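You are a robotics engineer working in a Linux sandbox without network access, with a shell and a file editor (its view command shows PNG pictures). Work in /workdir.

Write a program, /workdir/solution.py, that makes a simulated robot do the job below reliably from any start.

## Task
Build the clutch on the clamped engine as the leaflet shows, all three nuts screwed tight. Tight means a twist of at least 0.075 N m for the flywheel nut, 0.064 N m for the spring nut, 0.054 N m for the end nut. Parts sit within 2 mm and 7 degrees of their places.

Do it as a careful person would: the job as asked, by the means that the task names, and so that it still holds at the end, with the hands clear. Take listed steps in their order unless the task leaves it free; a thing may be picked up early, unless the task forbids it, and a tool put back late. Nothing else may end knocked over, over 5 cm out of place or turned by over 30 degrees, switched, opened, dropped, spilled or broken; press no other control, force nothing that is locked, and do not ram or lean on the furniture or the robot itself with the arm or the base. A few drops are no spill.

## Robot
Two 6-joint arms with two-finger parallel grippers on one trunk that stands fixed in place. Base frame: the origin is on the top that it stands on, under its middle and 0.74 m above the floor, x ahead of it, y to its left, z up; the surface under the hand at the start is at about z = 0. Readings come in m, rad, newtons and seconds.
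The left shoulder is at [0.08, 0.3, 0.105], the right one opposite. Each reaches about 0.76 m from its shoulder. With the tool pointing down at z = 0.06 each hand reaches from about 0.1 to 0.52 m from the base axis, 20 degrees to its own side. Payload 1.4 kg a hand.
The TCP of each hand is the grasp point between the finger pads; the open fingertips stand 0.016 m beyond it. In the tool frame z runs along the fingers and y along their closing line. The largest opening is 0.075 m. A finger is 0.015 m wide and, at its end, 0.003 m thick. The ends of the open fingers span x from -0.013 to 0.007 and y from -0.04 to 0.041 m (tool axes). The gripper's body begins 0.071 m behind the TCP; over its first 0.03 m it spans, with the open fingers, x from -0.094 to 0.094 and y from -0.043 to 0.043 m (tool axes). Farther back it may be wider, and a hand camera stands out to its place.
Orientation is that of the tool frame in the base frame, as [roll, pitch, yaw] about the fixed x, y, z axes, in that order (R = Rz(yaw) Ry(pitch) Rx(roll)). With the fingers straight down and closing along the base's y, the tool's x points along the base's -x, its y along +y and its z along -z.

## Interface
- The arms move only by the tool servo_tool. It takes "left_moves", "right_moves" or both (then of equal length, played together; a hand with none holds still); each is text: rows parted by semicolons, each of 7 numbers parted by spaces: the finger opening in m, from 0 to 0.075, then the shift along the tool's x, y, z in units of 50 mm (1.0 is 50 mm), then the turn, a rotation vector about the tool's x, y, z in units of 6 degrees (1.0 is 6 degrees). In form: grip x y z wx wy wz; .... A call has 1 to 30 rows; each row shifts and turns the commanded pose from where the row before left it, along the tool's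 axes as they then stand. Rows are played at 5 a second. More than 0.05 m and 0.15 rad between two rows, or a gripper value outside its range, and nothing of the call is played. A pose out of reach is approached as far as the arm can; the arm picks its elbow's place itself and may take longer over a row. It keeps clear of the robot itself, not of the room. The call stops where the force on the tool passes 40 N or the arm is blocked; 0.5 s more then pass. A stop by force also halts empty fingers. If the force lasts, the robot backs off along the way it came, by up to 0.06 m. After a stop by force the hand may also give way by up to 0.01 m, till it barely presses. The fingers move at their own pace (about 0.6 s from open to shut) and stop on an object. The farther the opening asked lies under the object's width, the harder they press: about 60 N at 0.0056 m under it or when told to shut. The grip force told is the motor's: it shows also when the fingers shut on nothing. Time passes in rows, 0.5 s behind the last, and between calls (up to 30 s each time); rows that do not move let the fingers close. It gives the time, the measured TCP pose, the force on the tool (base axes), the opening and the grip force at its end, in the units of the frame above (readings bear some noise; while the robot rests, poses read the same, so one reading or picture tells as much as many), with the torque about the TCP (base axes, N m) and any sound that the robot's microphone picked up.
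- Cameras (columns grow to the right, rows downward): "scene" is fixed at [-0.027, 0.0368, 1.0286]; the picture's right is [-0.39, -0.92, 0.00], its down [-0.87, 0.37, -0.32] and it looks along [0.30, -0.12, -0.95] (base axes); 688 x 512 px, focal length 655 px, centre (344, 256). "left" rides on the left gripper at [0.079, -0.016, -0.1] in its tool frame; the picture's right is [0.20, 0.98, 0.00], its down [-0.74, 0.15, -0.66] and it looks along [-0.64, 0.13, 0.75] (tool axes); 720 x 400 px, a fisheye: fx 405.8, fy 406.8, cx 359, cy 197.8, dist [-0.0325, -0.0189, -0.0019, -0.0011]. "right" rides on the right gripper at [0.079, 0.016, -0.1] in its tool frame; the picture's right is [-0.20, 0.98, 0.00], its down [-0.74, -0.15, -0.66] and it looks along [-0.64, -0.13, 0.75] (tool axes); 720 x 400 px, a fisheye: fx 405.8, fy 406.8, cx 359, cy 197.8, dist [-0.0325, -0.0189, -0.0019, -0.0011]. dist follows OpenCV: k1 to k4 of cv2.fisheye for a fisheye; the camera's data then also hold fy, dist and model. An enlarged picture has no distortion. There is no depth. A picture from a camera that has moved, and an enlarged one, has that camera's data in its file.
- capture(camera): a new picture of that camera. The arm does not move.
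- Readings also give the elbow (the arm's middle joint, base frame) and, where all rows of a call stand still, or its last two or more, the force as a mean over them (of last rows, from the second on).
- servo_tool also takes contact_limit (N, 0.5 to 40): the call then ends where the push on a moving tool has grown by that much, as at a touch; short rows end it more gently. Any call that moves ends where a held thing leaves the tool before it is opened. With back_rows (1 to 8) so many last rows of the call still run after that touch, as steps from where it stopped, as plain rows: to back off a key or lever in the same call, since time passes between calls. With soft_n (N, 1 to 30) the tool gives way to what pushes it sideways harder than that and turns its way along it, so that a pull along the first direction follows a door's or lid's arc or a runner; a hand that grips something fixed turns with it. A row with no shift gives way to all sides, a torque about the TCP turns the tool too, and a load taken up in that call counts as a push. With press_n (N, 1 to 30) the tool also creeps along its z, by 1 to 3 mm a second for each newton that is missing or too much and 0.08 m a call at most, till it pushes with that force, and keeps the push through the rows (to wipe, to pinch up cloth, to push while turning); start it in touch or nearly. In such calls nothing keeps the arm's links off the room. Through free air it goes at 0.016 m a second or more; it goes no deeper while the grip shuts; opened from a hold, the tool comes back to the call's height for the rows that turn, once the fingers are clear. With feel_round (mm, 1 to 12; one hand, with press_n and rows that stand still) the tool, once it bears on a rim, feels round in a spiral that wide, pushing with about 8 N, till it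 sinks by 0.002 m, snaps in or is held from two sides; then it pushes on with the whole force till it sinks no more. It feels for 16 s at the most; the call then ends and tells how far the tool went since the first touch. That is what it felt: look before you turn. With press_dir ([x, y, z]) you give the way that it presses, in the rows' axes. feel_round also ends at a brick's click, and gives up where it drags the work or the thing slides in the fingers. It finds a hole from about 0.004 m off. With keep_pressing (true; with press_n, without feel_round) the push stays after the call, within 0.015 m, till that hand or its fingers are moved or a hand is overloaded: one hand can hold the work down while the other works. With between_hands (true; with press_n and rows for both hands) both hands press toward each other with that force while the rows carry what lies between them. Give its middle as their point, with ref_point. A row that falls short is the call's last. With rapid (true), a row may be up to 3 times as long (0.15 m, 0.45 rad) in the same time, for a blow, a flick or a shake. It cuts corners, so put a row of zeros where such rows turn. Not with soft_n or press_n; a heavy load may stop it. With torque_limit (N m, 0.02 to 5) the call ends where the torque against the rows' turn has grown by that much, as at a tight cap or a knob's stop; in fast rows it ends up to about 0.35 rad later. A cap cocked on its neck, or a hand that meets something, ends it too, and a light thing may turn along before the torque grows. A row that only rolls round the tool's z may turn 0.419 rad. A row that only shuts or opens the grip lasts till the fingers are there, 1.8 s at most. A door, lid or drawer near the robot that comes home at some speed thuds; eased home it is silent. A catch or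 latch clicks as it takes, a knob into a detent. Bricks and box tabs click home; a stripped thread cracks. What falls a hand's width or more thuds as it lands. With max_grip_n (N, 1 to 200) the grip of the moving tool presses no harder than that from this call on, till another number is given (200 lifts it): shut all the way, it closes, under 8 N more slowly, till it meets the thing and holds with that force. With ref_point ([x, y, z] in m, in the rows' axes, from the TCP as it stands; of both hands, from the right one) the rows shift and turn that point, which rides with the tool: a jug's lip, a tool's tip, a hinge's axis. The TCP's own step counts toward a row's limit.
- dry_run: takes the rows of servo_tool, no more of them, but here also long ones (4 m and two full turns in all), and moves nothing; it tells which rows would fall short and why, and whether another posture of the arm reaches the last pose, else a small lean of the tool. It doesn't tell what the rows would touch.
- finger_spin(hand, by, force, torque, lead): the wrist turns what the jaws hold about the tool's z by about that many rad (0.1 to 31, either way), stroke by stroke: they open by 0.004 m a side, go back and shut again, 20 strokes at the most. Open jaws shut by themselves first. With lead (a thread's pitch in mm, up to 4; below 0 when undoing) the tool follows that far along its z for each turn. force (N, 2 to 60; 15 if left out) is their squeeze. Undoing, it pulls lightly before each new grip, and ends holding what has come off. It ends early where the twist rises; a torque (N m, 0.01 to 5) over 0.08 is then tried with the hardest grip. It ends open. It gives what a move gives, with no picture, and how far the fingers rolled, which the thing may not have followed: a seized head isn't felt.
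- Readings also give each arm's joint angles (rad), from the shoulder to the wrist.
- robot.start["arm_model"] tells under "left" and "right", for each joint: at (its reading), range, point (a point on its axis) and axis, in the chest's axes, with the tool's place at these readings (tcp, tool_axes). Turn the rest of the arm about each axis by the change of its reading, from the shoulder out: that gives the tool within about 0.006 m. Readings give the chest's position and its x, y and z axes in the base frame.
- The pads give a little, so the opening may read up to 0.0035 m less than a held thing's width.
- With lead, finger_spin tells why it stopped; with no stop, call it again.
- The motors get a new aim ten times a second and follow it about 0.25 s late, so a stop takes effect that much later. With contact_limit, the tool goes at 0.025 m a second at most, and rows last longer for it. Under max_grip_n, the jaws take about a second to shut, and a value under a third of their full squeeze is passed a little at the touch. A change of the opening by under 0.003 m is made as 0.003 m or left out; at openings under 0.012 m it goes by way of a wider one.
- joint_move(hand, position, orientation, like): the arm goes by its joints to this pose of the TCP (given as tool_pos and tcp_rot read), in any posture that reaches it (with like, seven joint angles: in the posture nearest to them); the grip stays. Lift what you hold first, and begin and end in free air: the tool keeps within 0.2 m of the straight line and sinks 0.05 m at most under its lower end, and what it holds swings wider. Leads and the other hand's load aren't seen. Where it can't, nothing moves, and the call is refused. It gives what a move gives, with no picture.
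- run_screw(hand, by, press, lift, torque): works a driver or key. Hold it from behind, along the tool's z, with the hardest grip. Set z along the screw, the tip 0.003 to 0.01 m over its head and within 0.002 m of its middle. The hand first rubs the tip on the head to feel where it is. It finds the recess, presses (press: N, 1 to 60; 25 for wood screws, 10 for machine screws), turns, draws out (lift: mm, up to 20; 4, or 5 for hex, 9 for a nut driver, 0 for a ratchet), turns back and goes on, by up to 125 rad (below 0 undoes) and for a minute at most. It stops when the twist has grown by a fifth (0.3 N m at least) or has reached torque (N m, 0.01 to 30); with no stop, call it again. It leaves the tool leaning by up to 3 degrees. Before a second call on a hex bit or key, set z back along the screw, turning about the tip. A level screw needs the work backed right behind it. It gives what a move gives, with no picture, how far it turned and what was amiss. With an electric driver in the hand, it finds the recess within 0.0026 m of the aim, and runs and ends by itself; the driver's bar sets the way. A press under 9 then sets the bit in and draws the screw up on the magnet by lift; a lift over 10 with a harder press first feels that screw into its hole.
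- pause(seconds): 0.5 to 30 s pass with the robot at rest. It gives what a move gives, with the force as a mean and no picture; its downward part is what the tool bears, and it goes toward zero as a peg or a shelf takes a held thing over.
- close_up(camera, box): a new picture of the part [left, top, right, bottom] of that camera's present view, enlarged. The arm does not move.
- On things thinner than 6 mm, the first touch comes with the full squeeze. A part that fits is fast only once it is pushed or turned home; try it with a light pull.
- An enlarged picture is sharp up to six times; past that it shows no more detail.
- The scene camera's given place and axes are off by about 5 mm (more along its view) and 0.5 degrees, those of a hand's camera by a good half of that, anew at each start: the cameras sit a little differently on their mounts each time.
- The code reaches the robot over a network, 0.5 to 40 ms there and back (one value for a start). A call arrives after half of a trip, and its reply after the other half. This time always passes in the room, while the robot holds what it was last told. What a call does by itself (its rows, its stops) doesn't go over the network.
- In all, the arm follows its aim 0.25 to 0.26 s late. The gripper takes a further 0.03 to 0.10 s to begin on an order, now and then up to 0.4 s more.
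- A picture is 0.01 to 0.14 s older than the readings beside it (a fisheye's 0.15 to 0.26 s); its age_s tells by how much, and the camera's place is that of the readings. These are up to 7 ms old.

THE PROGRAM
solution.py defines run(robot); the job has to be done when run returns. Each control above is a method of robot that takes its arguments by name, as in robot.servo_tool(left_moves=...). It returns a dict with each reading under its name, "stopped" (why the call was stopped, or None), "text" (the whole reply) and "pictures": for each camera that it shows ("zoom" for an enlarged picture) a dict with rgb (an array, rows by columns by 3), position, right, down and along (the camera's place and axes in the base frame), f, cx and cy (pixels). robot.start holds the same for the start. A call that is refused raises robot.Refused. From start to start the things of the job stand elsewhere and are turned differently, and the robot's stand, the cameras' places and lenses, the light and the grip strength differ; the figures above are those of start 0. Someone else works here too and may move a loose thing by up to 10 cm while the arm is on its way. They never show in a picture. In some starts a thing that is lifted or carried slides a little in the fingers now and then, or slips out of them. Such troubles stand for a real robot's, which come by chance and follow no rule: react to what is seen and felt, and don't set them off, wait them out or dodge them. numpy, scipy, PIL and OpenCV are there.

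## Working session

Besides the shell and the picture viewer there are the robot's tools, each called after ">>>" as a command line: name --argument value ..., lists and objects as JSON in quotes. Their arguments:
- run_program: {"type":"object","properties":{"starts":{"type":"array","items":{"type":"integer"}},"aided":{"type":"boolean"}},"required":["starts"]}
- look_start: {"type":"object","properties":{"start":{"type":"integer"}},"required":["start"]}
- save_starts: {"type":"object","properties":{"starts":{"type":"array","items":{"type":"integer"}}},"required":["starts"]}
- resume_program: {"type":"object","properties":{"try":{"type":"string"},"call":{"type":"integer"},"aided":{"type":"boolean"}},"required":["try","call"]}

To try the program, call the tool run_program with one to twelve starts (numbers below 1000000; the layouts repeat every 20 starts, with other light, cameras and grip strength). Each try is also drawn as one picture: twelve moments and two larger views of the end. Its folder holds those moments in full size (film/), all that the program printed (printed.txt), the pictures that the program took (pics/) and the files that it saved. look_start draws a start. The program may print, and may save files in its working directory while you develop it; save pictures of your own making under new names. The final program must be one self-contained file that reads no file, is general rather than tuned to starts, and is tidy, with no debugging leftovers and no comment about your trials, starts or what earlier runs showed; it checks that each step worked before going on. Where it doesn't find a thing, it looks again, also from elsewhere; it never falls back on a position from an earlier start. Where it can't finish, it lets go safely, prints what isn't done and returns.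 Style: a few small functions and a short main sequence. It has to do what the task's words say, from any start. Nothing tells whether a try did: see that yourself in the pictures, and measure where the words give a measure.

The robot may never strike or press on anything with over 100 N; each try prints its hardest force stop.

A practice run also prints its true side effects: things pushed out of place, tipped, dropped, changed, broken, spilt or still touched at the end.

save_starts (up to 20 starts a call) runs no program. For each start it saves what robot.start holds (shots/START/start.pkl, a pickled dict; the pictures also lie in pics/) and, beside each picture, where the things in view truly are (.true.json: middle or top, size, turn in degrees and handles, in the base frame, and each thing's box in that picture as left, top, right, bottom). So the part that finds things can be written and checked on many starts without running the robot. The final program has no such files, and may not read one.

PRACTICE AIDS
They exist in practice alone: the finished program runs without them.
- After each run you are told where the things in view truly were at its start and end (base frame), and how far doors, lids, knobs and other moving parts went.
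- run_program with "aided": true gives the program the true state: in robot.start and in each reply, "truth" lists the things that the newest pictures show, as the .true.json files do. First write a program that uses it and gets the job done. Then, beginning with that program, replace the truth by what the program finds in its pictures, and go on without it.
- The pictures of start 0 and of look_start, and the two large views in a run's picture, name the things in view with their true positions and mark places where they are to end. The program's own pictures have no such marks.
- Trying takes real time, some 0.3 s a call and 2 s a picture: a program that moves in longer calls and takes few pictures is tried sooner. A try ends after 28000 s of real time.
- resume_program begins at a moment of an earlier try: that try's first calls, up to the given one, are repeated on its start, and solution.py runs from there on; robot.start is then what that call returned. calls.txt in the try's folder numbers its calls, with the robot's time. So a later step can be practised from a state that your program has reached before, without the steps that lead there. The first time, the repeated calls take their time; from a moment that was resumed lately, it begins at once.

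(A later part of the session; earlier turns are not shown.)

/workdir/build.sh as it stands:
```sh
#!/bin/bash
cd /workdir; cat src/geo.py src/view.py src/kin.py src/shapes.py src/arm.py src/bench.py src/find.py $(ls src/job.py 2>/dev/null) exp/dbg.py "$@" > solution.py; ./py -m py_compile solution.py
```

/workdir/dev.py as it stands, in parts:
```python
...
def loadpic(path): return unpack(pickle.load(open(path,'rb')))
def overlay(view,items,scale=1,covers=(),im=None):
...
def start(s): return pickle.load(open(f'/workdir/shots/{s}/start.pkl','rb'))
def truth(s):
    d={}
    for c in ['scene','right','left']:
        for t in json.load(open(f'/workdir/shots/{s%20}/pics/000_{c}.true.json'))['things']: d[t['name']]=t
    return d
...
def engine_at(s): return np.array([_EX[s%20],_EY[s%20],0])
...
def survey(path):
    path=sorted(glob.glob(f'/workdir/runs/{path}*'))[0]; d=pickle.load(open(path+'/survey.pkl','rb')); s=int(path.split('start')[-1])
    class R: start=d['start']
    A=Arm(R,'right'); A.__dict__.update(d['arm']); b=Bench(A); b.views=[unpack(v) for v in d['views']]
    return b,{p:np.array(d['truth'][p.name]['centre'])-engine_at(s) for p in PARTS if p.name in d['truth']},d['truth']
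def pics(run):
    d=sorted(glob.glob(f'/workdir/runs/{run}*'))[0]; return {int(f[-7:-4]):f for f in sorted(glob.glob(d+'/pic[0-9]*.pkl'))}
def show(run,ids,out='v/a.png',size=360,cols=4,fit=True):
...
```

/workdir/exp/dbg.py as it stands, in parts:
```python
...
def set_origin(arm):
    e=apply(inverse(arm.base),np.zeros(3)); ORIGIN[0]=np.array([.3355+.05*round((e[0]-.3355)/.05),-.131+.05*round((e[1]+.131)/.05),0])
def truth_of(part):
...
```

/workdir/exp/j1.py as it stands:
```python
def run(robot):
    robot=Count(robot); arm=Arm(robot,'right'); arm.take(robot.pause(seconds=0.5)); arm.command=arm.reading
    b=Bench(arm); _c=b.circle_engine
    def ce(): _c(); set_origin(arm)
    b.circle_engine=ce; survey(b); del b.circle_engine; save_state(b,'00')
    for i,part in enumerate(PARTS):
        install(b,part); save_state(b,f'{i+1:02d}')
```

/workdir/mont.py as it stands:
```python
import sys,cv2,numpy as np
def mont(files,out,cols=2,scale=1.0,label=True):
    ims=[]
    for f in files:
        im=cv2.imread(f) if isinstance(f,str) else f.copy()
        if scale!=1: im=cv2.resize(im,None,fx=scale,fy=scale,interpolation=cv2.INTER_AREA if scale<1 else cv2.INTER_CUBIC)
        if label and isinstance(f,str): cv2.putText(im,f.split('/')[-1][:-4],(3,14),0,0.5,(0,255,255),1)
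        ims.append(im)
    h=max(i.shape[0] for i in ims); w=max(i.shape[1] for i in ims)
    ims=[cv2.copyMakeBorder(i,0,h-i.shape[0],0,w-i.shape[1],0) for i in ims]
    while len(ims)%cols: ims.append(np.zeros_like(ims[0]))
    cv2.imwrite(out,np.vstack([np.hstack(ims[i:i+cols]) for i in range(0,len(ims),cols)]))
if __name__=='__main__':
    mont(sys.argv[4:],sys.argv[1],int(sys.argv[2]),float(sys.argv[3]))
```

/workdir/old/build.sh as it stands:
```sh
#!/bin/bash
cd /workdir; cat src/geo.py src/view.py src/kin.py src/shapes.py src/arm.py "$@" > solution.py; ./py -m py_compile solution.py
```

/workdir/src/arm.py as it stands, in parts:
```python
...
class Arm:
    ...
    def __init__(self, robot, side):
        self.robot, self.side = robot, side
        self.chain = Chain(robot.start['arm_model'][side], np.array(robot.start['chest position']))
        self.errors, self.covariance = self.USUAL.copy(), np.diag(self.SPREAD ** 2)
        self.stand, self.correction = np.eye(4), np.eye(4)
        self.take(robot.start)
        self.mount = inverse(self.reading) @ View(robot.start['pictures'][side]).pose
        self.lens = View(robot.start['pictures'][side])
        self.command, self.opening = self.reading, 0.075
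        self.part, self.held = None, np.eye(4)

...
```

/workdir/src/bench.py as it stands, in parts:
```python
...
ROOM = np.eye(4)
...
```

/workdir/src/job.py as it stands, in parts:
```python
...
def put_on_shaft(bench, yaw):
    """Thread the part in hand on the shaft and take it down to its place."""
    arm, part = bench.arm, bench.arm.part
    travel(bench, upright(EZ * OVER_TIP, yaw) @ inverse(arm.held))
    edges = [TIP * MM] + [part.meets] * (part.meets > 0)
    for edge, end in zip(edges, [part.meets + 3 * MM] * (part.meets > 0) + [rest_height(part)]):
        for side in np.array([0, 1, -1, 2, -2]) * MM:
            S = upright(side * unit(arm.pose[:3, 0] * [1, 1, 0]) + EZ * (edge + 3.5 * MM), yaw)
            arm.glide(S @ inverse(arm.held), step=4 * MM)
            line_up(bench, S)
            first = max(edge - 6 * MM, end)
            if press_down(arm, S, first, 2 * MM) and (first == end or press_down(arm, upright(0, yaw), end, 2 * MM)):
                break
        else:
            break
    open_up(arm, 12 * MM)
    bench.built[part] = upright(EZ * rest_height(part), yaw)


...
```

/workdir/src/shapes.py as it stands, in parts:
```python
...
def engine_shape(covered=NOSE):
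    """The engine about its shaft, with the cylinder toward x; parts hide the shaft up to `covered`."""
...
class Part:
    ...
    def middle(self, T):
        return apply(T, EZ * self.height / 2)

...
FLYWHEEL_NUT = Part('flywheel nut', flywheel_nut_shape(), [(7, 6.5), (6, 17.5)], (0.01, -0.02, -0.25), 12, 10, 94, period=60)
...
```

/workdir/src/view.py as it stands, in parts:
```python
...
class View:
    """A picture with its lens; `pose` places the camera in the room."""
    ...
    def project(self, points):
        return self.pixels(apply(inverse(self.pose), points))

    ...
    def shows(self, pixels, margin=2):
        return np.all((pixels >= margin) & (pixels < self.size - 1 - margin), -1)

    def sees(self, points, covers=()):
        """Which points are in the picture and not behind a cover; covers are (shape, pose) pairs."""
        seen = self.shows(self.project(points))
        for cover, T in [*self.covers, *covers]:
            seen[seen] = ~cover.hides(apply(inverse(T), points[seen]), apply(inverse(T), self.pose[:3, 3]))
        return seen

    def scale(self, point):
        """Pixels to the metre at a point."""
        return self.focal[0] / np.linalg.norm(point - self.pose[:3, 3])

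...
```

>>> run_program --starts '[0,3]' --aided true

```text
start 0: the program crashed; ended at 143 s after 73 calls; force stops 0; side effects: cl collet is still touched; picture: runs/025_start0/film.png
truly, at the start (base frame, m): brass collet middle [0.295, 0.071, 0.021], turned -65.0 degrees; blue flywheel middle [0.413, -0.06, 0.008], turned -106.0 degrees; pressure plate middle [0.295, 0.019, 0.019], turned 10.0 degrees; yellow clutch shoe middle [0.186, -0.234, 0.02], turned 26.0 degrees; clutch spring middle [0.256, 0.089, 0.005], turned -136.0 degrees; two-speed clutch bell middle [0.191, 0.039, 0.021], turned 110.0 degrees; large pinion middle [0.285, -0.249, 0.021], turned 126.0 degrees; small pinion middle [0.395, 0.019, 0.021], turned 160.0 degrees; flywheel nut middle [0.349, -0.423, 0.007], turned 171.0 degrees; spring nut middle [0.235, -0.241, 0.021], turned -99.0 degrees; end nut middle [0.345, 0.071, 0.022], turned -90.0 degrees; short coil spring middle [0.379, 0.238, 0.032], turned 120.0 degrees; thin spring collar middle [0.379, 0.288, 0.013], turned -90.0 degrees; thick spring collar middle [0.427, 0.288, 0.016], turned -90.0 degrees; long coil spring middle [0.427, 0.238, 0.034], turned -20.0 degrees; spring cup middle [0.379, 0.338, 0.015], turned -90.0 degrees
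truly, at the end (base frame, m): brass collet middle [0.332, -0.129, 0.154], turned -92.0 degrees; blue flywheel middle [0.413, -0.06, 0.008], turned -106.0 degrees; pressure plate middle [0.295, 0.019, 0.019], turned 10.0 degrees; yellow clutch shoe middle [0.186, -0.234, 0.02], turned 26.0 degrees; clutch spring middle [0.256, 0.089, 0.005], turned -136.0 degrees; two-speed clutch bell middle [0.191, 0.039, 0.021], turned 110.0 degrees; large pinion middle [0.285, -0.249, 0.021], turned 126.0 degrees; small pinion middle [0.395, 0.019, 0.021], turned 160.0 degrees; flywheel nut middle [0.349, -0.423, 0.007], turned 171.0 degrees; spring nut middle [0.235, -0.241, 0.021], turned -99.0 degrees; end nut middle [0.345, 0.071, 0.022], turned -90.0 degrees; short coil spring middle [0.379, 0.238, 0.032], turned 120.0 degrees; thin spring collar middle [0.379, 0.288, 0.013], turned -90.0 degrees; thick spring collar middle [0.427, 0.288, 0.016], turned -90.0 degrees; long coil spring middle [0.427, 0.238, 0.034], turned -20.0 degrees; spring cup middle [0.379, 0.338, 0.015], turned -90.0 degrees
Traceback (most recent call last):
  File "solution.py", line 1716, in run
    install(b,part); save_state(b,f'{i+1:02d}')
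    ~~~~~~~^^^^^^^^
  File "solution.py", line 1658, in install
    put_on_shaft(bench, yaw)
    ~~~~~~~~~~~~^^^^^^^^^^^^
  File "solution.py", line 1562, in put_on_shaft
    edges = [TIP * MM] + [part.meets] * (part.meets > 0)
                         ~~~~~~~~~~~~~^~~~~~~~~~~~~~~~~~
TypeError: can't multiply sequence by non-int of type 'numpy.bool'

start 3: the program crashed; ended at 153 s after 79 calls; force stops 0; side effects: cl collet is still touched; picture: runs/025_start3/film.png
truly, at the start (base frame, m): brass collet middle [0.219, -0.006, 0.021], turned -72.0 degrees; blue flywheel middle [0.291, -0.23, 0.016], turned -84.0 degrees; pressure plate middle [0.213, -0.058, 0.019], turned 3.0 degrees; yellow clutch shoe middle [0.278, -0.314, 0.02], turned 2.0 degrees; clutch spring middle [0.238, 0.113, 0.005], turned 24.0 degrees; two-speed clutch bell middle [0.154, 0.07, 0.021], turned -16.0 degrees; large pinion middle [0.362, -0.369, 0.021], turned 102.0 degrees; small pinion middle [0.312, -0.07, 0.021], turned 153.0 degrees; spring nut middle [0.32, -0.342, 0.021], turned -123.0 degrees; end nut middle [0.269, -0.013, 0.022], turned -97.0 degrees; spring cup middle [0.377, 0.288, 0.015], turned -90.0 degrees; thick spring collar middle [0.377, 0.238, 0.016], turned -90.0 degrees; spring cup middle [0.329, 0.288, 0.015], turned -90.0 degrees; thin spring collar middle [0.329, 0.238, 0.013], turned -90.0 degrees; long coil spring middle [0.377, 0.188, 0.034], turned -20.0 degrees; short coil spring middle [0.329, 0.188, 0.032], turned 120.0 degrees
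truly, at the end (base frame, m): brass collet middle [0.283, -0.18, 0.156], turned -105.0 degrees; blue flywheel middle [0.291, -0.23, 0.016], turned -84.0 degrees; pressure plate middle [0.213, -0.058, 0.019], turned 3.0 degrees; yellow clutch shoe middle [0.278, -0.314, 0.02], turned 2.0 degrees; clutch spring middle [0.238, 0.113, 0.005], turned 24.0 degrees; two-speed clutch bell middle [0.154, 0.07, 0.021], turned -16.0 degrees; large pinion middle [0.362, -0.369, 0.021], turned 102.0 degrees; small pinion middle [0.312, -0.07, 0.021], turned 153.0 degrees; flywheel nut middle [0.144, -0.132, 0.007], turned 149.0 degrees; spring nut middle [0.32, -0.342, 0.021], turned -123.0 degrees; end nut middle [0.269, -0.013, 0.022], turned -97.0 degrees; spring cup middle [0.377, 0.288, 0.015], turned -90.0 degrees; thick spring collar middle [0.377, 0.238, 0.016], turned -90.0 degrees; spring cup middle [0.329, 0.288, 0.015], turned -90.0 degrees; thin spring collar middle [0.329, 0.238, 0.013], turned -90.0 degrees; long coil spring middle [0.377, 0.188, 0.034], turned -20.0 degrees
Traceback (most recent call last):
  File "solution.py", line 1716, in run
    install(b,part); save_state(b,f'{i+1:02d}')
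    ~~~~~~~^^^^^^^^
  File "solution.py", line 1658, in install
    put_on_shaft(bench, yaw)
    ~~~~~~~~~~~~^^^^^^^^^^^^
  File "solution.py", line 1562, in put_on_shaft
    edges = [TIP * MM] + [part.meets] * (part.meets > 0)
                         ~~~~~~~~~~~~~^~~~~~~~~~~~~~~~~~
TypeError: can't multiply sequence by non-int of type 'numpy.bool'
```

```bash
cd /workdir; grep -v '   search' runs/025_start0/log.txt | cut -c1-220; sed -i 's/edges = \[TIP \* MM\] + \[part.meets\] \* (part.meets > 0)/edges = [TIP * MM] + [part.meets] * bool(part.meets)/; s/\[part.meets + 3 \* MM\] \* (part.meets > 0)/[part.meets + 3 * MM] * bool(part.meets)/' src/job.py; ./build.sh exp/j1.py
```

```text
[2 1] mount 0.911 [ 0.15 -0.49 -3.48 -0.47  0.18 -0.18]
[6 7] spot engine [ 0.41 -0.12  0.  ] [np.float64(0.35), np.float64(0.41), np.float64(0.37), np.float64(0.28)] 0.424 [ 344.89 -111.25    1.86    0.67   -0.35  -18.73]
[9 12] spot engine [ 0.4  -0.12  0.  ] [np.float64(0.94), np.float64(0.37), np.float64(0.93), np.float64(0.33)] 0.933 [ 330.05 -119.63    8.45    1.83   -0.02    0.45]
[11 14]   engine 0.83 [-0.51 -0.5   0.58  0.23 -0.05  0.07]
[13 19]   engine 0.87 [-3.    0.92 -0.63 -0.44 -0.13 -0.19]
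[15 25]   engine 0.84 [-1.48 -1.2  -0.31 -0.21 -0.07  0.02]
[17 31]   engine 0.93 [-0.89  0.78  0.18  0.06 -0.36  0.03]
[19 37] lookout [-0.17  0.09  0.17] 157 unseen 0.718 279
[24 45] lookout [-0.09 -0.07  0.17] -121 unseen 0.522 195
[29 51] lookout [-0.17  0.17  0.2 ] -78 unseen 0.396 128
[35 62] lookout [-0.02 -0.15  0.17] 95 unseen 0.279 72
[40 68] lookout [-0.1   0.09  0.14] 116 unseen 0.205 41
[45 73] lookout [-0.16  0.01  0.14] -151 unseen 0.148 20
[50 81] lookout [-0.02 -0.15  0.14] -55 unseen 0.115 16
[55 88] lookout [-0.1   0.09  0.17] -64 unseen 0.086 11
[58 88] chart [0.01 0.   0.  ] (np.float64(-0.36499999999999994), np.float64(0.3480000000000007)) [212. -82.   0.   0.   0.  -6.] [-102.76 -138.16    0.      0.      0.     -8.54] [  9.51 176.03   0.     0.     0.     0.
[58 88] found yellow clutch shoe ['standing'] [-149.36 -102.36   20.25] <err 0.1 0.6 0.3 yaw 1 z17 t0>
[58 88] found end nut ['standing'] [  9.04 201.06  22.55] <err -0.5 -0.9 0.6 yaw 0 z17 t0>
[58 88] found blue flywheel ['standing'] [78.26 69.64  7.73] <err 0.8 -1.4 -0.3 yaw -0 z0 t0>
[58 88] found spring nut ['standing'] [-100.2  -112.32   20.19] <err 0.3 -2.3 -0.8 yaw 0 z17 t0>
[58 88] found clutch spring ['standing'] [-81.2  222.99   5.42] <err -1.7 3.0 0.4 yaw 0 z0 t0>
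[58 88] found brass collet ['standing'] [-41.64 205.36  19.83] <err -1.1 3.4 -1.2 yaw 0 z17 t0>
[58 88] found two-speed clutch bell ['standing'] [-144.02  169.21   22.15] <err 0.5 -0.8 1.2 yaw 1 z0 t0>
[58 88] found pressure plate ['standing'] [-41.22 153.3   18.47] <err -0.7 3.3 -0.5 yaw -1 z17 t0>
[58 88] found large pinion ['standing'] [ -50.42 -120.49   20.28] <err 0.1 -2.5 -0.7 yaw 0 z17 t0>
[58 88] found small pinion ['standing'] [ 58.54 152.27  19.75] <err -1.0 2.3 -1.3 yaw -0 z17 t0>
[58 88] found flywheel nut ['lying'] [  13.6  -300.78    4.44] <err 0.1 -8.8 -2.6 yaw -21 z-2 t94>
[58 88] STATE 00 call 58 real 102 cpu 37
[58 88] brass collet grip 0.54 lean 10 open 0.03 [0.   0.   0.04]
[61 124]   inspect 0.92 0.48 [ 2.25 -2.93  2.    0.4  -0.29 -0.  ] <err 1.1 0.4 0.8 yaw 0 z17 t0>
[65 129]   inspect 0.82 0.32 [-0.43 -0.52 -0.26  0.16  0.15  0.02] <err 0.7 -0.1 0.6 yaw 0 z17 t0>
[68 133]   at [-0.07 -0.44  0.46  0.05  0.13  0.13] [0.2 1.8 0.2]
[72 138]   held 0.81 [ 0.22  0.39  0.07 -0.09 -0.09 -0.01] y 0.17 0.013 <err 0.3 0.3 0.6 yaw 0 z50 t0>
```

>>> run_program --starts '[0,3]' --aided true

```text
start 0: the program crashed; ended at 257 s after 143 calls; force stops 0; side effects: none; picture: runs/026_start0/film.png
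truly, at the start (base frame, m): brass collet middle [0.295, 0.071, 0.021], turned -65.0 degrees; blue flywheel middle [0.413, -0.06, 0.008], turned -106.0 degrees; pressure plate middle [0.295, 0.019, 0.019], turned 10.0 degrees; yellow clutch shoe middle [0.186, -0.234, 0.02], turned 26.0 degrees; clutch spring middle [0.256, 0.089, 0.005], turned -136.0 degrees; two-speed clutch bell middle [0.191, 0.039, 0.021], turned 110.0 degrees; large pinion middle [0.285, -0.249, 0.021], turned 126.0 degrees; small pinion middle [0.395, 0.019, 0.021], turned 160.0 degrees; flywheel nut middle [0.349, -0.423, 0.007], turned 171.0 degrees; spring nut middle [0.235, -0.241, 0.021], turned -99.0 degrees; end nut middle [0.345, 0.071, 0.022], turned -90.0 degrees; short coil spring middle [0.379, 0.238, 0.032], turned 120.0 degrees; thin spring collar middle [0.379, 0.288, 0.013], turned -90.0 degrees; thick spring collar middle [0.427, 0.288, 0.016], turned -90.0 degrees; long coil spring middle [0.427, 0.238, 0.034], turned -20.0 degrees; spring cup middle [0.379, 0.338, 0.015], turned -90.0 degrees
truly, at the end (base frame, m): brass collet middle [0.335, -0.13, 0.088], turned -91.0 degrees; blue flywheel middle [0.335, -0.13, 0.094], turned -104.0 degrees; pressure plate middle [0.295, 0.019, 0.019], turned 10.0 degrees; yellow clutch shoe middle [0.186, -0.234, 0.02], turned 26.0 degrees; clutch spring middle [0.256, 0.089, 0.005], turned -136.0 degrees; two-speed clutch bell middle [0.191, 0.039, 0.021], turned 110.0 degrees; large pinion middle [0.285, -0.249, 0.021], turned 126.0 degrees; small pinion middle [0.395, 0.019, 0.021], turned 160.0 degrees; flywheel nut middle [0.349, -0.423, 0.007], turned 171.0 degrees; spring nut middle [0.235, -0.241, 0.021], turned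 -99.0 degrees; end nut middle [0.345, 0.071, 0.022], turned -90.0 degrees; short coil spring middle [0.379, 0.238, 0.032], turned 120.0 degrees; thin spring collar middle [0.379, 0.288, 0.013], turned -90.0 degrees; thick spring collar middle [0.427, 0.288, 0.016], turned -90.0 degrees; long coil spring middle [0.427, 0.238, 0.034], turned -20.0 degrees; spring cup middle [0.379, 0.338, 0.015], turned -90.0 degrees
Traceback (most recent call last):
  File "solution.py", line 1716, in run
    install(b,part); save_state(b,f'{i+1:02d}')
    ~~~~~~~^^^^^^^^
  File "solution.py", line 1653, in install
    pick(bench, part)
    ~~~~^^^^^^^^^^^^^
  File "solution.py", line 1476, in pick
    T = inspect(bench, part, 9 * MM)
  File "solution.py", line 1278, in inspect
    raise Trouble(f'the {part.name} is not where it was')
<run_path>.Trouble: the flywheel nut is not where it was

start 3: the program crashed; ended at 242 s after 131 calls; force stops 0; side effects: none; picture: runs/026_start3/film.png
truly, at the start (base frame, m): brass collet middle [0.219, -0.006, 0.021], turned -72.0 degrees; blue flywheel middle [0.291, -0.23, 0.016], turned -84.0 degrees; pressure plate middle [0.213, -0.058, 0.019], turned 3.0 degrees; yellow clutch shoe middle [0.278, -0.314, 0.02], turned 2.0 degrees; clutch spring middle [0.238, 0.113, 0.005], turned 24.0 degrees; two-speed clutch bell middle [0.154, 0.07, 0.021], turned -16.0 degrees; large pinion middle [0.362, -0.369, 0.021], turned 102.0 degrees; small pinion middle [0.312, -0.07, 0.021], turned 153.0 degrees; spring nut middle [0.32, -0.342, 0.021], turned -123.0 degrees; end nut middle [0.269, -0.013, 0.022], turned -97.0 degrees; spring cup middle [0.377, 0.288, 0.015], turned -90.0 degrees; thick spring collar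 middle [0.377, 0.238, 0.016], turned -90.0 degrees; spring cup middle [0.329, 0.288, 0.015], turned -90.0 degrees; thin spring collar middle [0.329, 0.238, 0.013], turned -90.0 degrees; long coil spring middle [0.377, 0.188, 0.034], turned -20.0 degrees; short coil spring middle [0.329, 0.188, 0.032], turned 120.0 degrees
truly, at the end (base frame, m): blue flywheel middle [0.286, -0.179, 0.094], turned -137.0 degrees; pressure plate middle [0.212, -0.058, 0.019], turned 3.0 degrees; yellow clutch shoe middle [0.278, -0.314, 0.02], turned 2.0 degrees; clutch spring middle [0.238, 0.113, 0.005], turned 24.0 degrees; two-speed clutch bell middle [0.154, 0.07, 0.021], turned -16.0 degrees; large pinion middle [0.362, -0.369, 0.021], turned 102.0 degrees; small pinion middle [0.312, -0.07, 0.021], turned 153.0 degrees; flywheel nut middle [0.063, -0.152, 0.007], turned 98.0 degrees; spring nut middle [0.32, -0.342, 0.021], turned -123.0 degrees; end nut middle [0.268, -0.013, 0.022], turned -97.0 degrees; spring cup middle [0.377, 0.288, 0.015], turned -90.0 degrees; thick spring collar middle [0.377, 0.238, 0.016], turned -90.0 degrees; spring cup middle [0.329, 0.288, 0.015], turned -90.0 degrees; thin spring collar middle [0.329, 0.238, 0.013], turned -90.0 degrees; long coil spring middle [0.377, 0.188, 0.034], turned -20.0 degrees; clutch parts board middle [0.265, -0.038, 0.011], turned -97.0 degrees
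Traceback (most recent call last):
  File "solution.py", line 1716, in run
    install(b,part); save_state(b,f'{i+1:02d}')
    ~~~~~~~^^^^^^^^
  File "solution.py", line 1653, in install
    pick(bench, part)
    ~~~~^^^^^^^^^^^^^
  File "solution.py", line 1476, in pick
    T = inspect(bench, part, 9 * MM)
  File "solution.py", line 1278, in inspect
    raise Trouble(f'the {part.name} is not where it was')
<run_path>.Trouble: the flywheel nut is not where it was
```

```bash
cd /workdir; for s in 0 3; do echo == $s; sed -n '/STATE 00/,$p' runs/026_start$s/log.txt | grep -v '   search' | cut -c1-200; done; grep 'found flywheel nut' runs/026_start3/log.txt
```

```text
== 0
[59 94] STATE 00 call 59 real 101 cpu 35
[59 94] brass collet grip 0.53 lean 10 open 0.03 [0.   0.   0.04]
[63 133]   inspect 0.9 0.46 [ 0.45 -2.    2.72  0.58 -0.27  0.01] <err -0.4 1.2 1.7 yaw 0 z17 t0>
[67 137]   inspect 0.83 0.33 [ 1.09 -0.56 -0.28  0.07 -0.01  0.01] <err 0.7 0.6 1.4 yaw 0 z17 t0>
[69 140]   at [ 0.02  0.27  0.02  0.1  -0.08  0.17] [ 1.1 -0.2  0.2]
[73 145]   held 0.77 [-0.52  0.34  0.14 -1.79 -2.53 -0.02] y 0.37 0.013 <err 1.0 0.7 2.0 yaw 0 z50 t3>
[77 152]   held 0.98 [ 0.05 -0.27  0.24 -1.07 -2.67 -0.02] y 0.4 0.013 <err 1.8 -1.4 -0.4 yaw 0 z148 t3>
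[78 152]   engine 0.89 [ 0.58  0.65 -0.26 -0.08 -0.08 -0.16]
[78 152]   off [-0.88  0.44 -0.75  0.05  0.16  0.42] <err 0.9 -1.2 -0.2 yaw 0 z148 t3>
[83 159]   engine 0.88 [ 0.14 -0.44  0.16  0.    0.09  0.14]
[83 159]   off [ 0.41 -0.03 -0.5  -0.08 -0.15 -0.23] <err 0.8 -1.2 -0.0 yaw 0 z148 t3>
[84 160]   pressed 138.9 137.6 [ 1.9  0.6 -0.2] <err 0.8 -0.7 -0.3 yaw 0 z138 t3>
[85 165]   pressed 83.8 85.3 [4.9 2.5 3.6] <err -0.4 -0.7 -0.6 yaw 0 z85 t3>
[87 166]   engine 0.87 [-0.85 -0.05 -0.54 -0.02  0.04 -0.08]
[88 166]   on shaft 0.77 [  0.52   0.06  83.73   0.15  -0.34 -27.72] z 84.2 <err 0.5 -1.0 0.3 yaw 0 z84 t0>
[90 170] STATE 01 call 90 real 141 cpu 38
[90 170] blue flywheel grip 0.67 lean 11 open 0.051 [0.   0.   0.05]
[93 178]   inspect 0.83 0.86 [  1.65   1.1    0.53  -0.18  -1.67 169.03] <err -0.4 0.4 0.8 yaw 0 z0 t0>
[93 178] blue flywheel grip 0.6 lean 10 open 0.051 [0.   0.   0.05]
[96 183]   inspect 0.79 0.87 [-0.45 -0.48  0.16 -0.06  0.06  0.21] <err -0.8 0.9 1.0 yaw 1 z0 t0>
[100 188]   inspect 0.79 0.87 [  0.15   0.57  -0.7    0.16  -0.35 179.89] <err -0.3 0.6 0.2 yaw 0 z0 t0>
[103 193]   at [-0.29  0.46 -0.3  -0.01 -0.16 -0.05] [0.9 0.8 0.8]
[107 199]   held 0.85 [ 0.88  0.73  0.23 -0.11  0.12 -1.01] y 0.3 0.035 <err 0.9 -0.5 -0.1 yaw -1 z47 t1>
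[111 205]   held 0.85 [-0.12  0.14  0.12  0.3   0.05  0.88] y 0.3 0.035 <err 0.8 -0.7 -0.2 yaw 0 z147 t1>
[112 205]   engine 0.87 [ 0.55  0.27  0.03 -0.04 -0.02 -0.  ]
[112 205]   off [ 0.11  0.46 -1.68  0.72  0.46  0.96] <err 0.2 -0.7 -0.3 yaw 0 z147 t1>
[117 211]   engine 0.87 [ 0.02  0.31 -0.05 -0.05  0.04 -0.02]
[117 211]   off [ 0.45 -0.13  0.   -0.06 -0.05  0.04] <err 0.7 -0.6 -0.6 yaw 1 z148 t0>
[120 215]   engine 0.87 [-0.4   0.64  0.1  -0.01 -0.15 -0.08]
[120 215]   off [ 0.6   0.03 -0.52  0.08 -0.07  0.14] <err 0.6 -0.4 -0.1 yaw 1 z148 t0>
[125 221]   engine 0.86 [ 0.38 -0.62 -0.08  0.    0.09  0.16]
[125 221]   off [-1.12 -0.05  0.02  0.15  0.14 -0.21] <err 0.3 -1.1 -0.6 yaw 0 z148 t0>
[130 229]   pressed 138.9 137.0 [-2.2  0.5 -1. ] <err 1.1 -0.8 -0.0 yaw 0 z137 t0>
[131 233]   pressed 85.9 85.6 [1.9 1.  1.5] <err -0.1 -0.7 -0.4 yaw 1 z86 t0>
[133 234]   engine 0.85 [-0.69 -0.8  -0.41  0.02  0.06 -0.15]
[134 234]   on shaft 0.75 [ 0.4  -0.05 86.14  0.29  0.12 76.94] z 86.5 <err 0.5 -1.0 0.5 yaw 1 z86 t0>
[136 239] STATE 02 call 136 real 195 cpu 48
[136 239] flywheel nut grip 0.74 lean 20 open 0.028 [0.   0.   0.05]
[140 252]   inspect 0.73 0.89 [-3.64 -0.54 -6.26  0.24  6.61 -2.22] <err 0.2 -1.8 -1.9 yaw 3 z-2 t94>
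[140 252] flywheel nut grip 0.6 lean 20 open 0.028 [0.   0.   0.05]
[143 256]   inspect 0.58 0.88 [-3.31  0.21 -1.5  -0.7   2.5   0.18] <err 0.3 -0.4 1.1 yaw 11 z-2 t94>
== 3
[52 87] STATE 00 call 52 real 83 cpu 23
[52 87] brass collet grip 0.48 lean 11 open 0.03 [0.   0.   0.04]
[56 116]   inspect 0.95 0.45 [-3.36  0.9   1.13 -0.24  0.63  0.01] <err -0.5 -1.1 -0.7 yaw 0 z17 t0>
[60 120]   inspect 0.95 0.5 [ 0.96  0.07  0.15  0.18 -0.15 -0.  ] <err 0.5 -1.1 -0.5 yaw 0 z17 t0>
[63 125]   at [-0.14  0.21  0.13 -0.13 -0.01  0.1 ] [-0.3 -0.6 -0.3]
[67 130]   held 0.91 [ 0.13  0.35  0.87  0.19  0.4  -0.01] y 0.06 0.013 <err 1.2 -0.7 0.1 yaw 0 z53 t1>
[71 137]   held 0.99 [-0.07 -0.05  0.1   0.29  0.21 -0.02] y 0.08 0.013 <err 1.9 -1.7 -1.0 yaw 0 z149 t0>
[72 137]   engine 0.87 [ 0.48  0.93 -0.71  0.16  0.11 -0.14]
[72 137]   off [-0.37 -0.43  1.12  0.01 -0.2   0.03] <err 0.9 -1.2 -0.4 yaw 0 z149 t0>
[77 143]   engine 0.87 [-0.27  0.19 -0.13 -0.11 -0.13 -0.12]
[77 143]   off [ 0.2  -0.53 -0.68 -0.09  0.17  0.2 ] <err 1.4 -0.6 -0.2 yaw 0 z148 t1>
[82 150]   engine 0.88 [ 0.08 -0.66  0.33  0.02  0.17  0.18]
[82 150]   off [ 0.45 -0.19 -0.44 -0.19  0.1  -0.12] <err 0.8 -0.4 0.1 yaw 0 z148 t1>
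[87 156]   engine 0.87 [-0.37  0.11  0.01  0.02 -0.14 -0.09]
[87 156]   off [-0.01 -0.27  1.    0.03 -0.26  0.17] <err 1.3 -0.2 0.5 yaw 0 z149 t1>
[88 158]   pressed 138.9 137.7 [3.1 1.  1.5] <err 0.8 -0.2 -0.2 yaw 0 z138 t1>
[89 162]   pressed 83.8 85.9 [1.5 0.2 5.7] <err 0.3 -0.5 -0.0 yaw 0 z86 t1>
[91 164]   engine 0.89 [-0.19  0.3  -0.15 -0.03 -0.04 -0.05]
[92 164]   on shaft 0.82 [  0.49  -0.08  84.05   0.17  -0.53 -32.49] z 84.4 <err 0.5 -1.0 0.5 yaw 0 z84 t0>
[94 168] STATE 01 call 94 real 127 cpu 26
[94 168] blue flywheel grip 1.53 lean 30 open 0.051 [0.   0.   0.05]
[98 190]   engine 0.83 [-0.09 -1.04 -0.52 -0.12 -0.27 -0.22]
[99 190]   inspect 0.83 0.85 [ 1.14 -0.65 -0.    0.63 -0.27  0.32] <err 0.7 -1.4 0.4 yaw 1 z8 t0>
[103 195]   inspect 0.79 0.6 [ 0.79  0.3   0.02 -0.15 -0.12  0.4 ] <err 0.3 -0.7 0.5 yaw 1 z8 t0>
[106 199]   at [-0.31  0.49  0.05  0.01 -0.01 -0.24] [-0.2  0.1 -0.5]
[110 205]   held 0.9 [ 0.23  0.88  0.35 -0.06 -0.01  0.19] y 0.09 0.035 <err 0.1 -0.4 0.7 yaw 2 z51 t0>
[115 215]   held 0.89 [-0.    0.08  0.03  0.17  0.03 -1.24] y 0.14 0.035 <err 1.0 -1.0 -0.7 yaw -0 z148 t0>
[116 215]   engine 0.92 [-0.29  0.2  -0.41 -0.08 -0.07 -0.06]
[116 215]   off [-0.21  0.54 -0.56  0.07  0.2  -1.29] <err 1.0 -0.7 -0.2 yaw -0 z148 t0>
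[121 222]   engine 0.9 [-0.13  0.51  0.28  0.08  0.06 -0.08]
[121 222]   off [-0.03  0.15  0.2  -0.02  0.14  0.06] <err 0.4 -0.9 -0.4 yaw 0 z149 t0>
[122 223]   pressed 138.9 136.7 [1.2 1.1 0.7] <err 0.3 -0.3 -0.3 yaw 0 z137 t0>
[123 228]   pressed 85.9 86.0 [ 0.8 -0.2  0.9] <err -0.1 -0.8 -0.0 yaw 0 z86 t0>
[125 229]   engine 0.88 [-0.42 -1.16 -0.1  -0.26  0.1   0.16]
[126 229]   on shaft 0.79 [ 1.18  0.52 86.09  0.29  0.18 43.05] z 86.7 <err -0.5 -2.0 0.7 yaw 0 z86 t0>
[128 233] STATE 02 call 128 real 182 cpu 40
[128 233] flywheel nut grip 4.21 lean 28 open 0.022 [0.   0.   0.03]
[131 242]   inspect 0.02 0.01 [-8.54 -8.08  7.51 -0.   -1.87 55.32] <err 97.3 23.4 -4.3 yaw 4 z-1 t95>
[52 87] found flywheel nut ['lying'] [-138.76   48.38    2.52] <err 2.7 -0.6 -4.5 yaw 19 z-2 t94>
```

```bash
cd /workdir; sed -i 's/\.3355+\.05\*round((e\[0\]-\.3355)\/\.05),-\.131+\.05\*round((e\[1\]+\.131)\/\.05)/.335+.05*round((e[0]-.335)\/.05),-.130+.05*round((e[1]+.130)\/.05)/' exp/dbg.py; grep -n ORIGIN exp/dbg.py | head -3; cat > /tmp/a.py <<'E'
from dev import *
F=pics('026_start0'); ids=sorted(F); print(ids)
show('026_start0',ids[-8:],size=400,cols=4)
E
./py /tmp/a.py
```

```text
25:ORIGIN=[None]
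27:    e=apply(inverse(arm.base),np.zeros(3)); ORIGIN[0]=np.array([.335+.05*round((e[0]-.335)/.05),-.130+.05*round((e[1]+.130)/.05),0])
33:    if t is None or ORIGIN[0] is None: return ''
[1, 2, 3, 4, 5, 6, 7, 8, 9, 10, 11, 12, 13, 14, 15]
```

View /workdir/v/a.png

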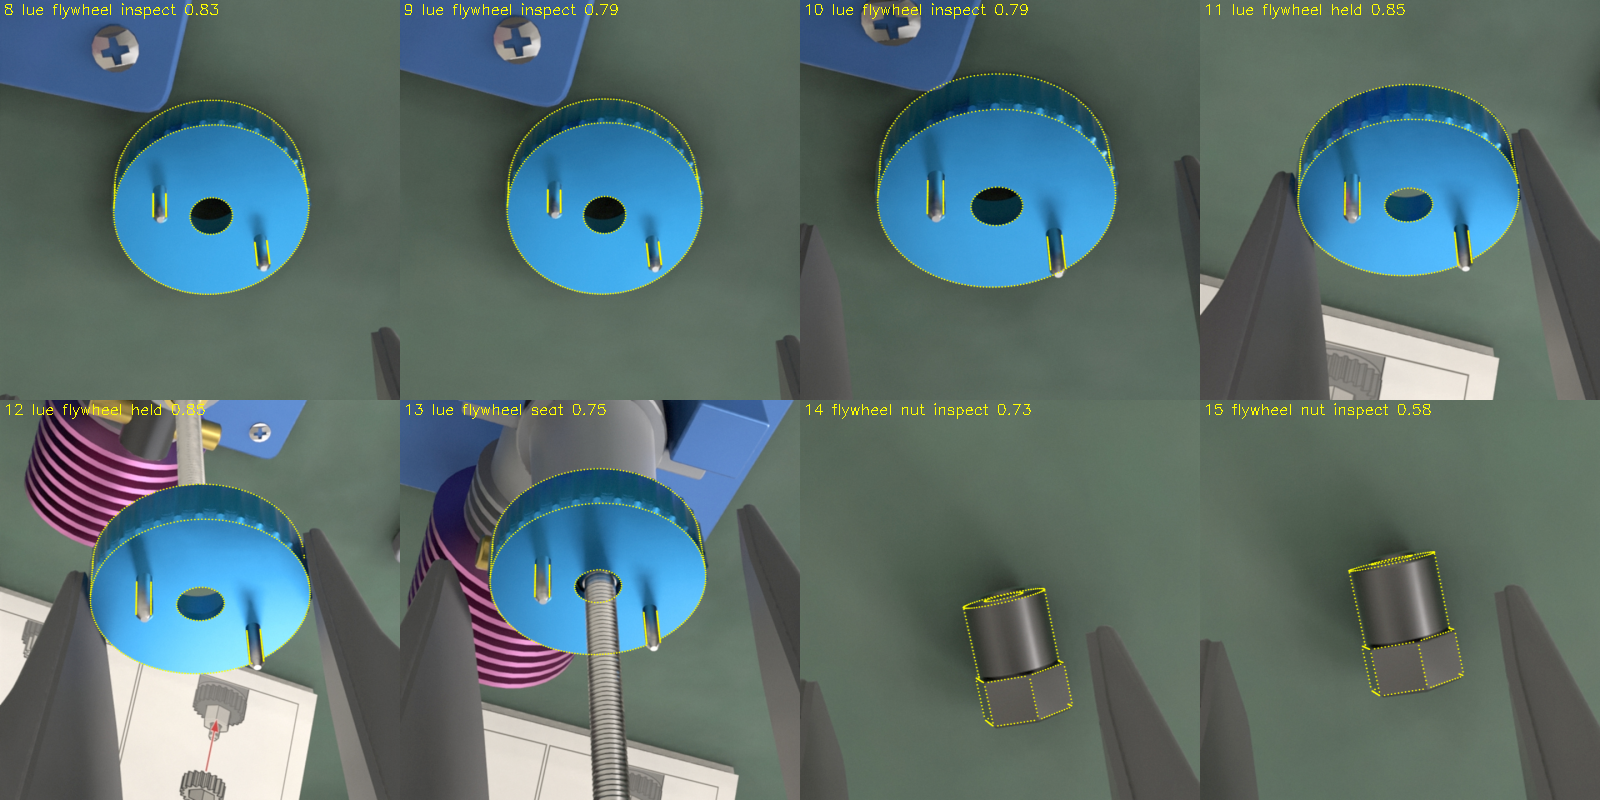

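```bash
cd /workdir; cat > /tmp/a.py <<'E'
from dev import *
F=pics('026_start0'); ims=[]
for i in (14,15):
    v=loadpic(F[i]); m=v.meta; print(v.rgb.shape)
    c=v.project(FLYWHEEL_NUT.middle(m['fit'])).astype(int); r=int(v.scale(m['fit'][:3,3])*0.014)
    for items in ([],[(FLYWHEEL_NUT.shape,m['fit'])]):
        im=overlay(v,items,2)[2*(c[1]-r):2*(c[1]+r),2*(c[0]-r):2*(c[0]+r)]; ims.append(cv2.resize(im,(450,450),interpolation=cv2.INTER_AREA))
mont(ims,'v/a.png',4)
E
./py /tmp/a.py
```

```text
(720, 720, 3)
(720, 720, 3)
```

View /workdir/v/a.png

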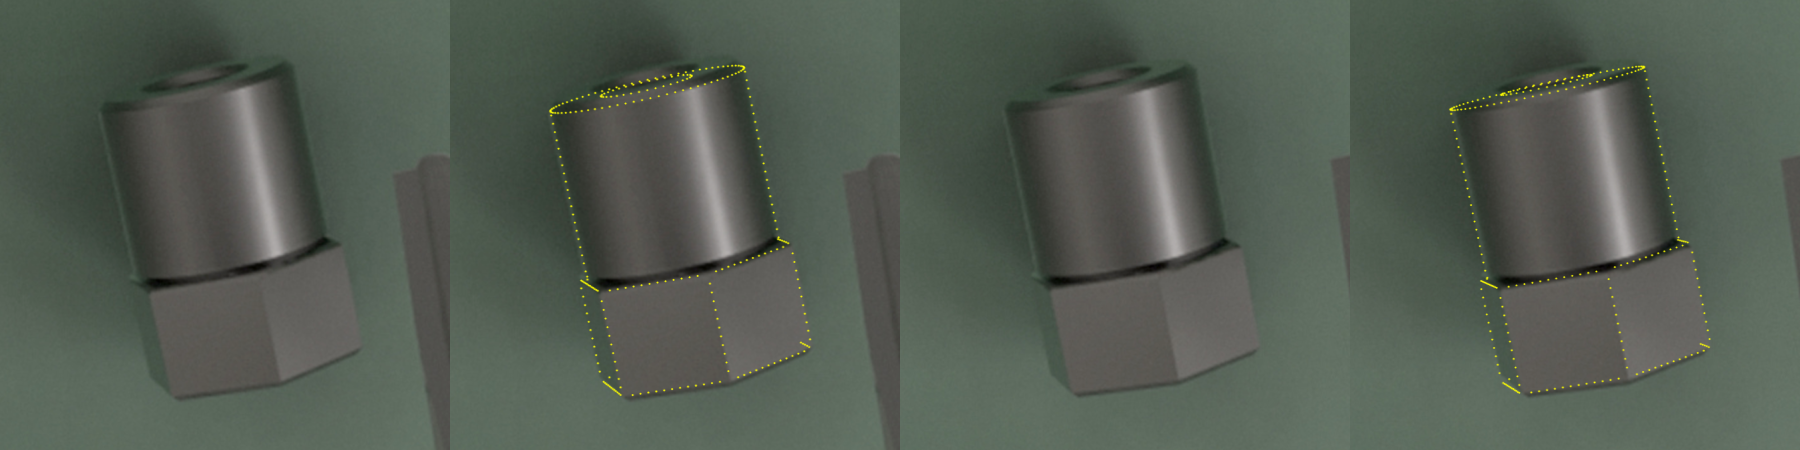

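```bash
cd /workdir; cat > /tmp/a.py <<'E'
from dev import *
print(np.array(start(0)['arm_model']['right']['range']))
for s in range(20):
    t=truth(s); e=engine_at(s)
    out=[]
    for n in ['flywheel nut','blue flywheel','two-speed clutch bell','clutch spring']:
        x=t.get(n); out.append('--' if x is None else f"{(np.array(x['centre'])-e)*1000} y{x['yaw']:.0f} t{x['tilt']}")
    print(s,e[:2],' | '.join(out))
print(t['flywheel nut']); print(list(t))
E
./py /tmp/a.py
```

```text
[[-2.58  3.02]
 [-1.54  2.06]
 [ 0.    0.  ]
 [ 0.03  3.05]
 [-1.54  1.54]
 [ 0.03  3.11]
 [-2.06  2.06]]
0 [ 0.34 -0.13] [  13.5 -292.     7. ] y171 t94 | [77.5 71.   8. ] y-106 t0 | [-144.5  170.    21. ] y110 t0 | [-79.5 220.    5. ] y-136 t0
1 [ 0.34 -0.13] [ -43.5 -258.     7. ] y-163 t94 | [ 85.5 -56.    8. ] y177 t0 | [-143.5   41.    21. ] y-62 t0 | [-90.5  52.    5. ] y-83 t0
2 [ 0.34 -0.13] [31.5 45.  15. ] y80 t95 | [ 20.5 -70.   13. ] y156 t16 | [-32.5 261.   21. ] y-145 t0 | [-49.5 -96.    5. ] y69 t0
3 [ 0.29 -0.18] -- | [  5.5 -49.   16. ] y-84 t0 | [-131.5  251.    21. ] y-16 t0 | [-47.5 294.    5. ] y24 t0
4 [ 0.34 -0.13] [ 103.5 -219.     7. ] y-109 t94 | [ -52.5 -281.     8. ] y-111 t0 | [-190.5  170.    21. ] y-153 t0 | [95.5 59.   5. ] y-37 t0
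5 [ 0.29 -0.08] [-64.5  42.    7. ] y-4 t94 | [ -46.5 -257.     8. ] y26 t0 | [-144.5   26.    21. ] y146 t0 | [  3.5 246.   14. ] y3 t0
6 [ 0.29 -0.18] [  81.5 -272.     7. ] y-128 t94 | [-118.5  -48.     8. ] y93 t0 | [-190.5  150.    21. ] y-110 t0 | [  73.5 -168.     5. ] y43 t0
7 [ 0.29 -0.08] [-126.5 -169.     7. ] y-132 t94 | [130.5 -11.    8. ] y131 t0 | [-133.5  -28.    21. ] y-124 t0 | [142.5 239.    5. ] y138 t0
8 [ 0.34 -0.08] [-44.5 -92.    7. ] y-161 t94 | [77.5 79.   8. ] y58 t0 | [-0.5 75.  25. ] y51 t18 | [113.5  17.    5. ] y-55 t0
9 [ 0.34 -0.23] [27.5 27.  15. ] y-152 t95 | [-86.5 -17.    8. ] y54 t0 | [-76.5  96.   21. ] y-118 t0 | [102.5 -81.    5. ] y-148 t0
10 [ 0.29 -0.08] [ -99.5 -149.     7. ] y-168 t94 | [  61.5 -268.     8. ] y121 t0 | [-131.5  -14.    21. ] y73 t0 | [147.5  38.    5. ] y20 t0
11 [ 0.34 -0.13] [ 151.5 -111.     7. ] y-21 t94 | [-103.5 -276.     8. ] y102 t0 | [  75.5 -109.    21. ] y53 t0 | [131.5  89.    5. ] y-141 t0
12 [ 0.29 -0.18] [-30.5   7.   15. ] y-165 t94 | [ -97.5 -118.     8. ] y-20 t0 | [ 18.5 259.   21. ] y-85 t0 | [-27.5 223.    5. ] y-159 t0
13 [ 0.34 -0.13] [  7.5 -75.    7. ] y-92 t94 | [  72.5 -273.     8. ] y88 t0 | [38.5 55.  29. ] y-2 t0 | [-236.5  109.     5. ] y138 t0
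14 [ 0.34 -0.13] [-6.5 81.   7. ] y85 t94 | [-122.5  -66.     8. ] y75 t0 | [ 35.5 203.   21. ] y-99 t0 | [-81.5 303.    5. ] y159 t0
15 [ 0.34 -0.13] [ 6.5 37.  15. ] y-157 t95 | [-106.5 -148.     8. ] y-142 t0 | [ 37.5 291.   21. ] y-103 t0 | [ 98.5 187.    5. ] y147 t0
16 [ 0.34 -0.18] -- | [35.5 73.  13. ] y-140 t15 | [-207.5  171.    21. ] y-104 t0 | [-115.5   35.     5. ] y107 t0
17 [ 0.29 -0.13] [ -11.5 -214.    16. ] y27 t95 | [107.5 -72.    8. ] y-125 t0 | [ 19.5 279.   21. ] y40 t0 | [111.5 163.    5. ] y-121 t0
18 [ 0.29 -0.08] [  3.5 -70.    7. ] y-87 t94 | [-118.5 -101.     8. ] y43 t0 | [-67.5  89.   21. ] y150 t0 | [-182.5    6.     5. ] y-24 t0
19 [ 0.29 -0.08] [-117.5   16.     7. ] y-16 t94 | [-111.5 -191.     8. ] y61 t0 | [ 37.5 216.   25. ] y-99 t19 | [133.5 188.    5. ] y-8 t0
{'name': 'flywheel nut', 'centre': [0.168, -0.065, 0.007], 'size': [0.014, 0.014, 0.018], 'yaw': -16.0, 'tilt': 94, 'foot_top_z': [-0.002, 0.016]}
['brass collet', 'blue flywheel', 'pressure plate', 'yellow clutch shoe', 'clutch spring', 'two-speed clutch bell', 'large pinion', 'small pinion', 'flywheel nut', 'spring nut', 'end nut', 'long coil spring', 'short coil spring', 'thick spring collar', 'thin spring collar', 'spring cup']
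```

```bash
cd /workdir; cat > /tmp/a.py <<'E'
from dev import *
ims=[]
for s in [2,9,12,15,13,17,3,8]:
    st=start(s); v=View(st['pictures']['scene']); c=v.project(engine_at(s)+[0,0,0.02]).astype(int)
    im=v.rgb[c[1]-70:c[1]+70,c[0]-70:c[0]+70,::-1]; im=cv2.resize(im,(420,420),interpolation=cv2.INTER_CUBIC); cv2.putText(im,str(s),(5,20),0,0.7,(0,255,255),2); ims.append(im)
mont(ims,'v/a.png',4)
ims=[]
for s in (9,12,15):
    b,C,T=survey(f'024_start{s}'); p=C[FLYWHEEL_NUT]
    vs=[v for v in b.views if v.shows(v.project(p),40) and v.sees(p[None]+[0,0,.005],[(engine_shape(),ROOM)])[0]]
    for v in sorted(vs,key=lambda v:-v.scale(p))[:3]:
        c=v.project(p); r=v.scale(p)*0.05
        M=np.float32([[200/r,0,200-200/r*c[0]],[0,200/r,200-200/r*c[1]]]); ims.append(cv2.warpAffine(overlay(v,[]),M,(400,400)))
mont(ims,'v/b.png',3)
E
./py /tmp/a.py
```

```text
(no output)
```

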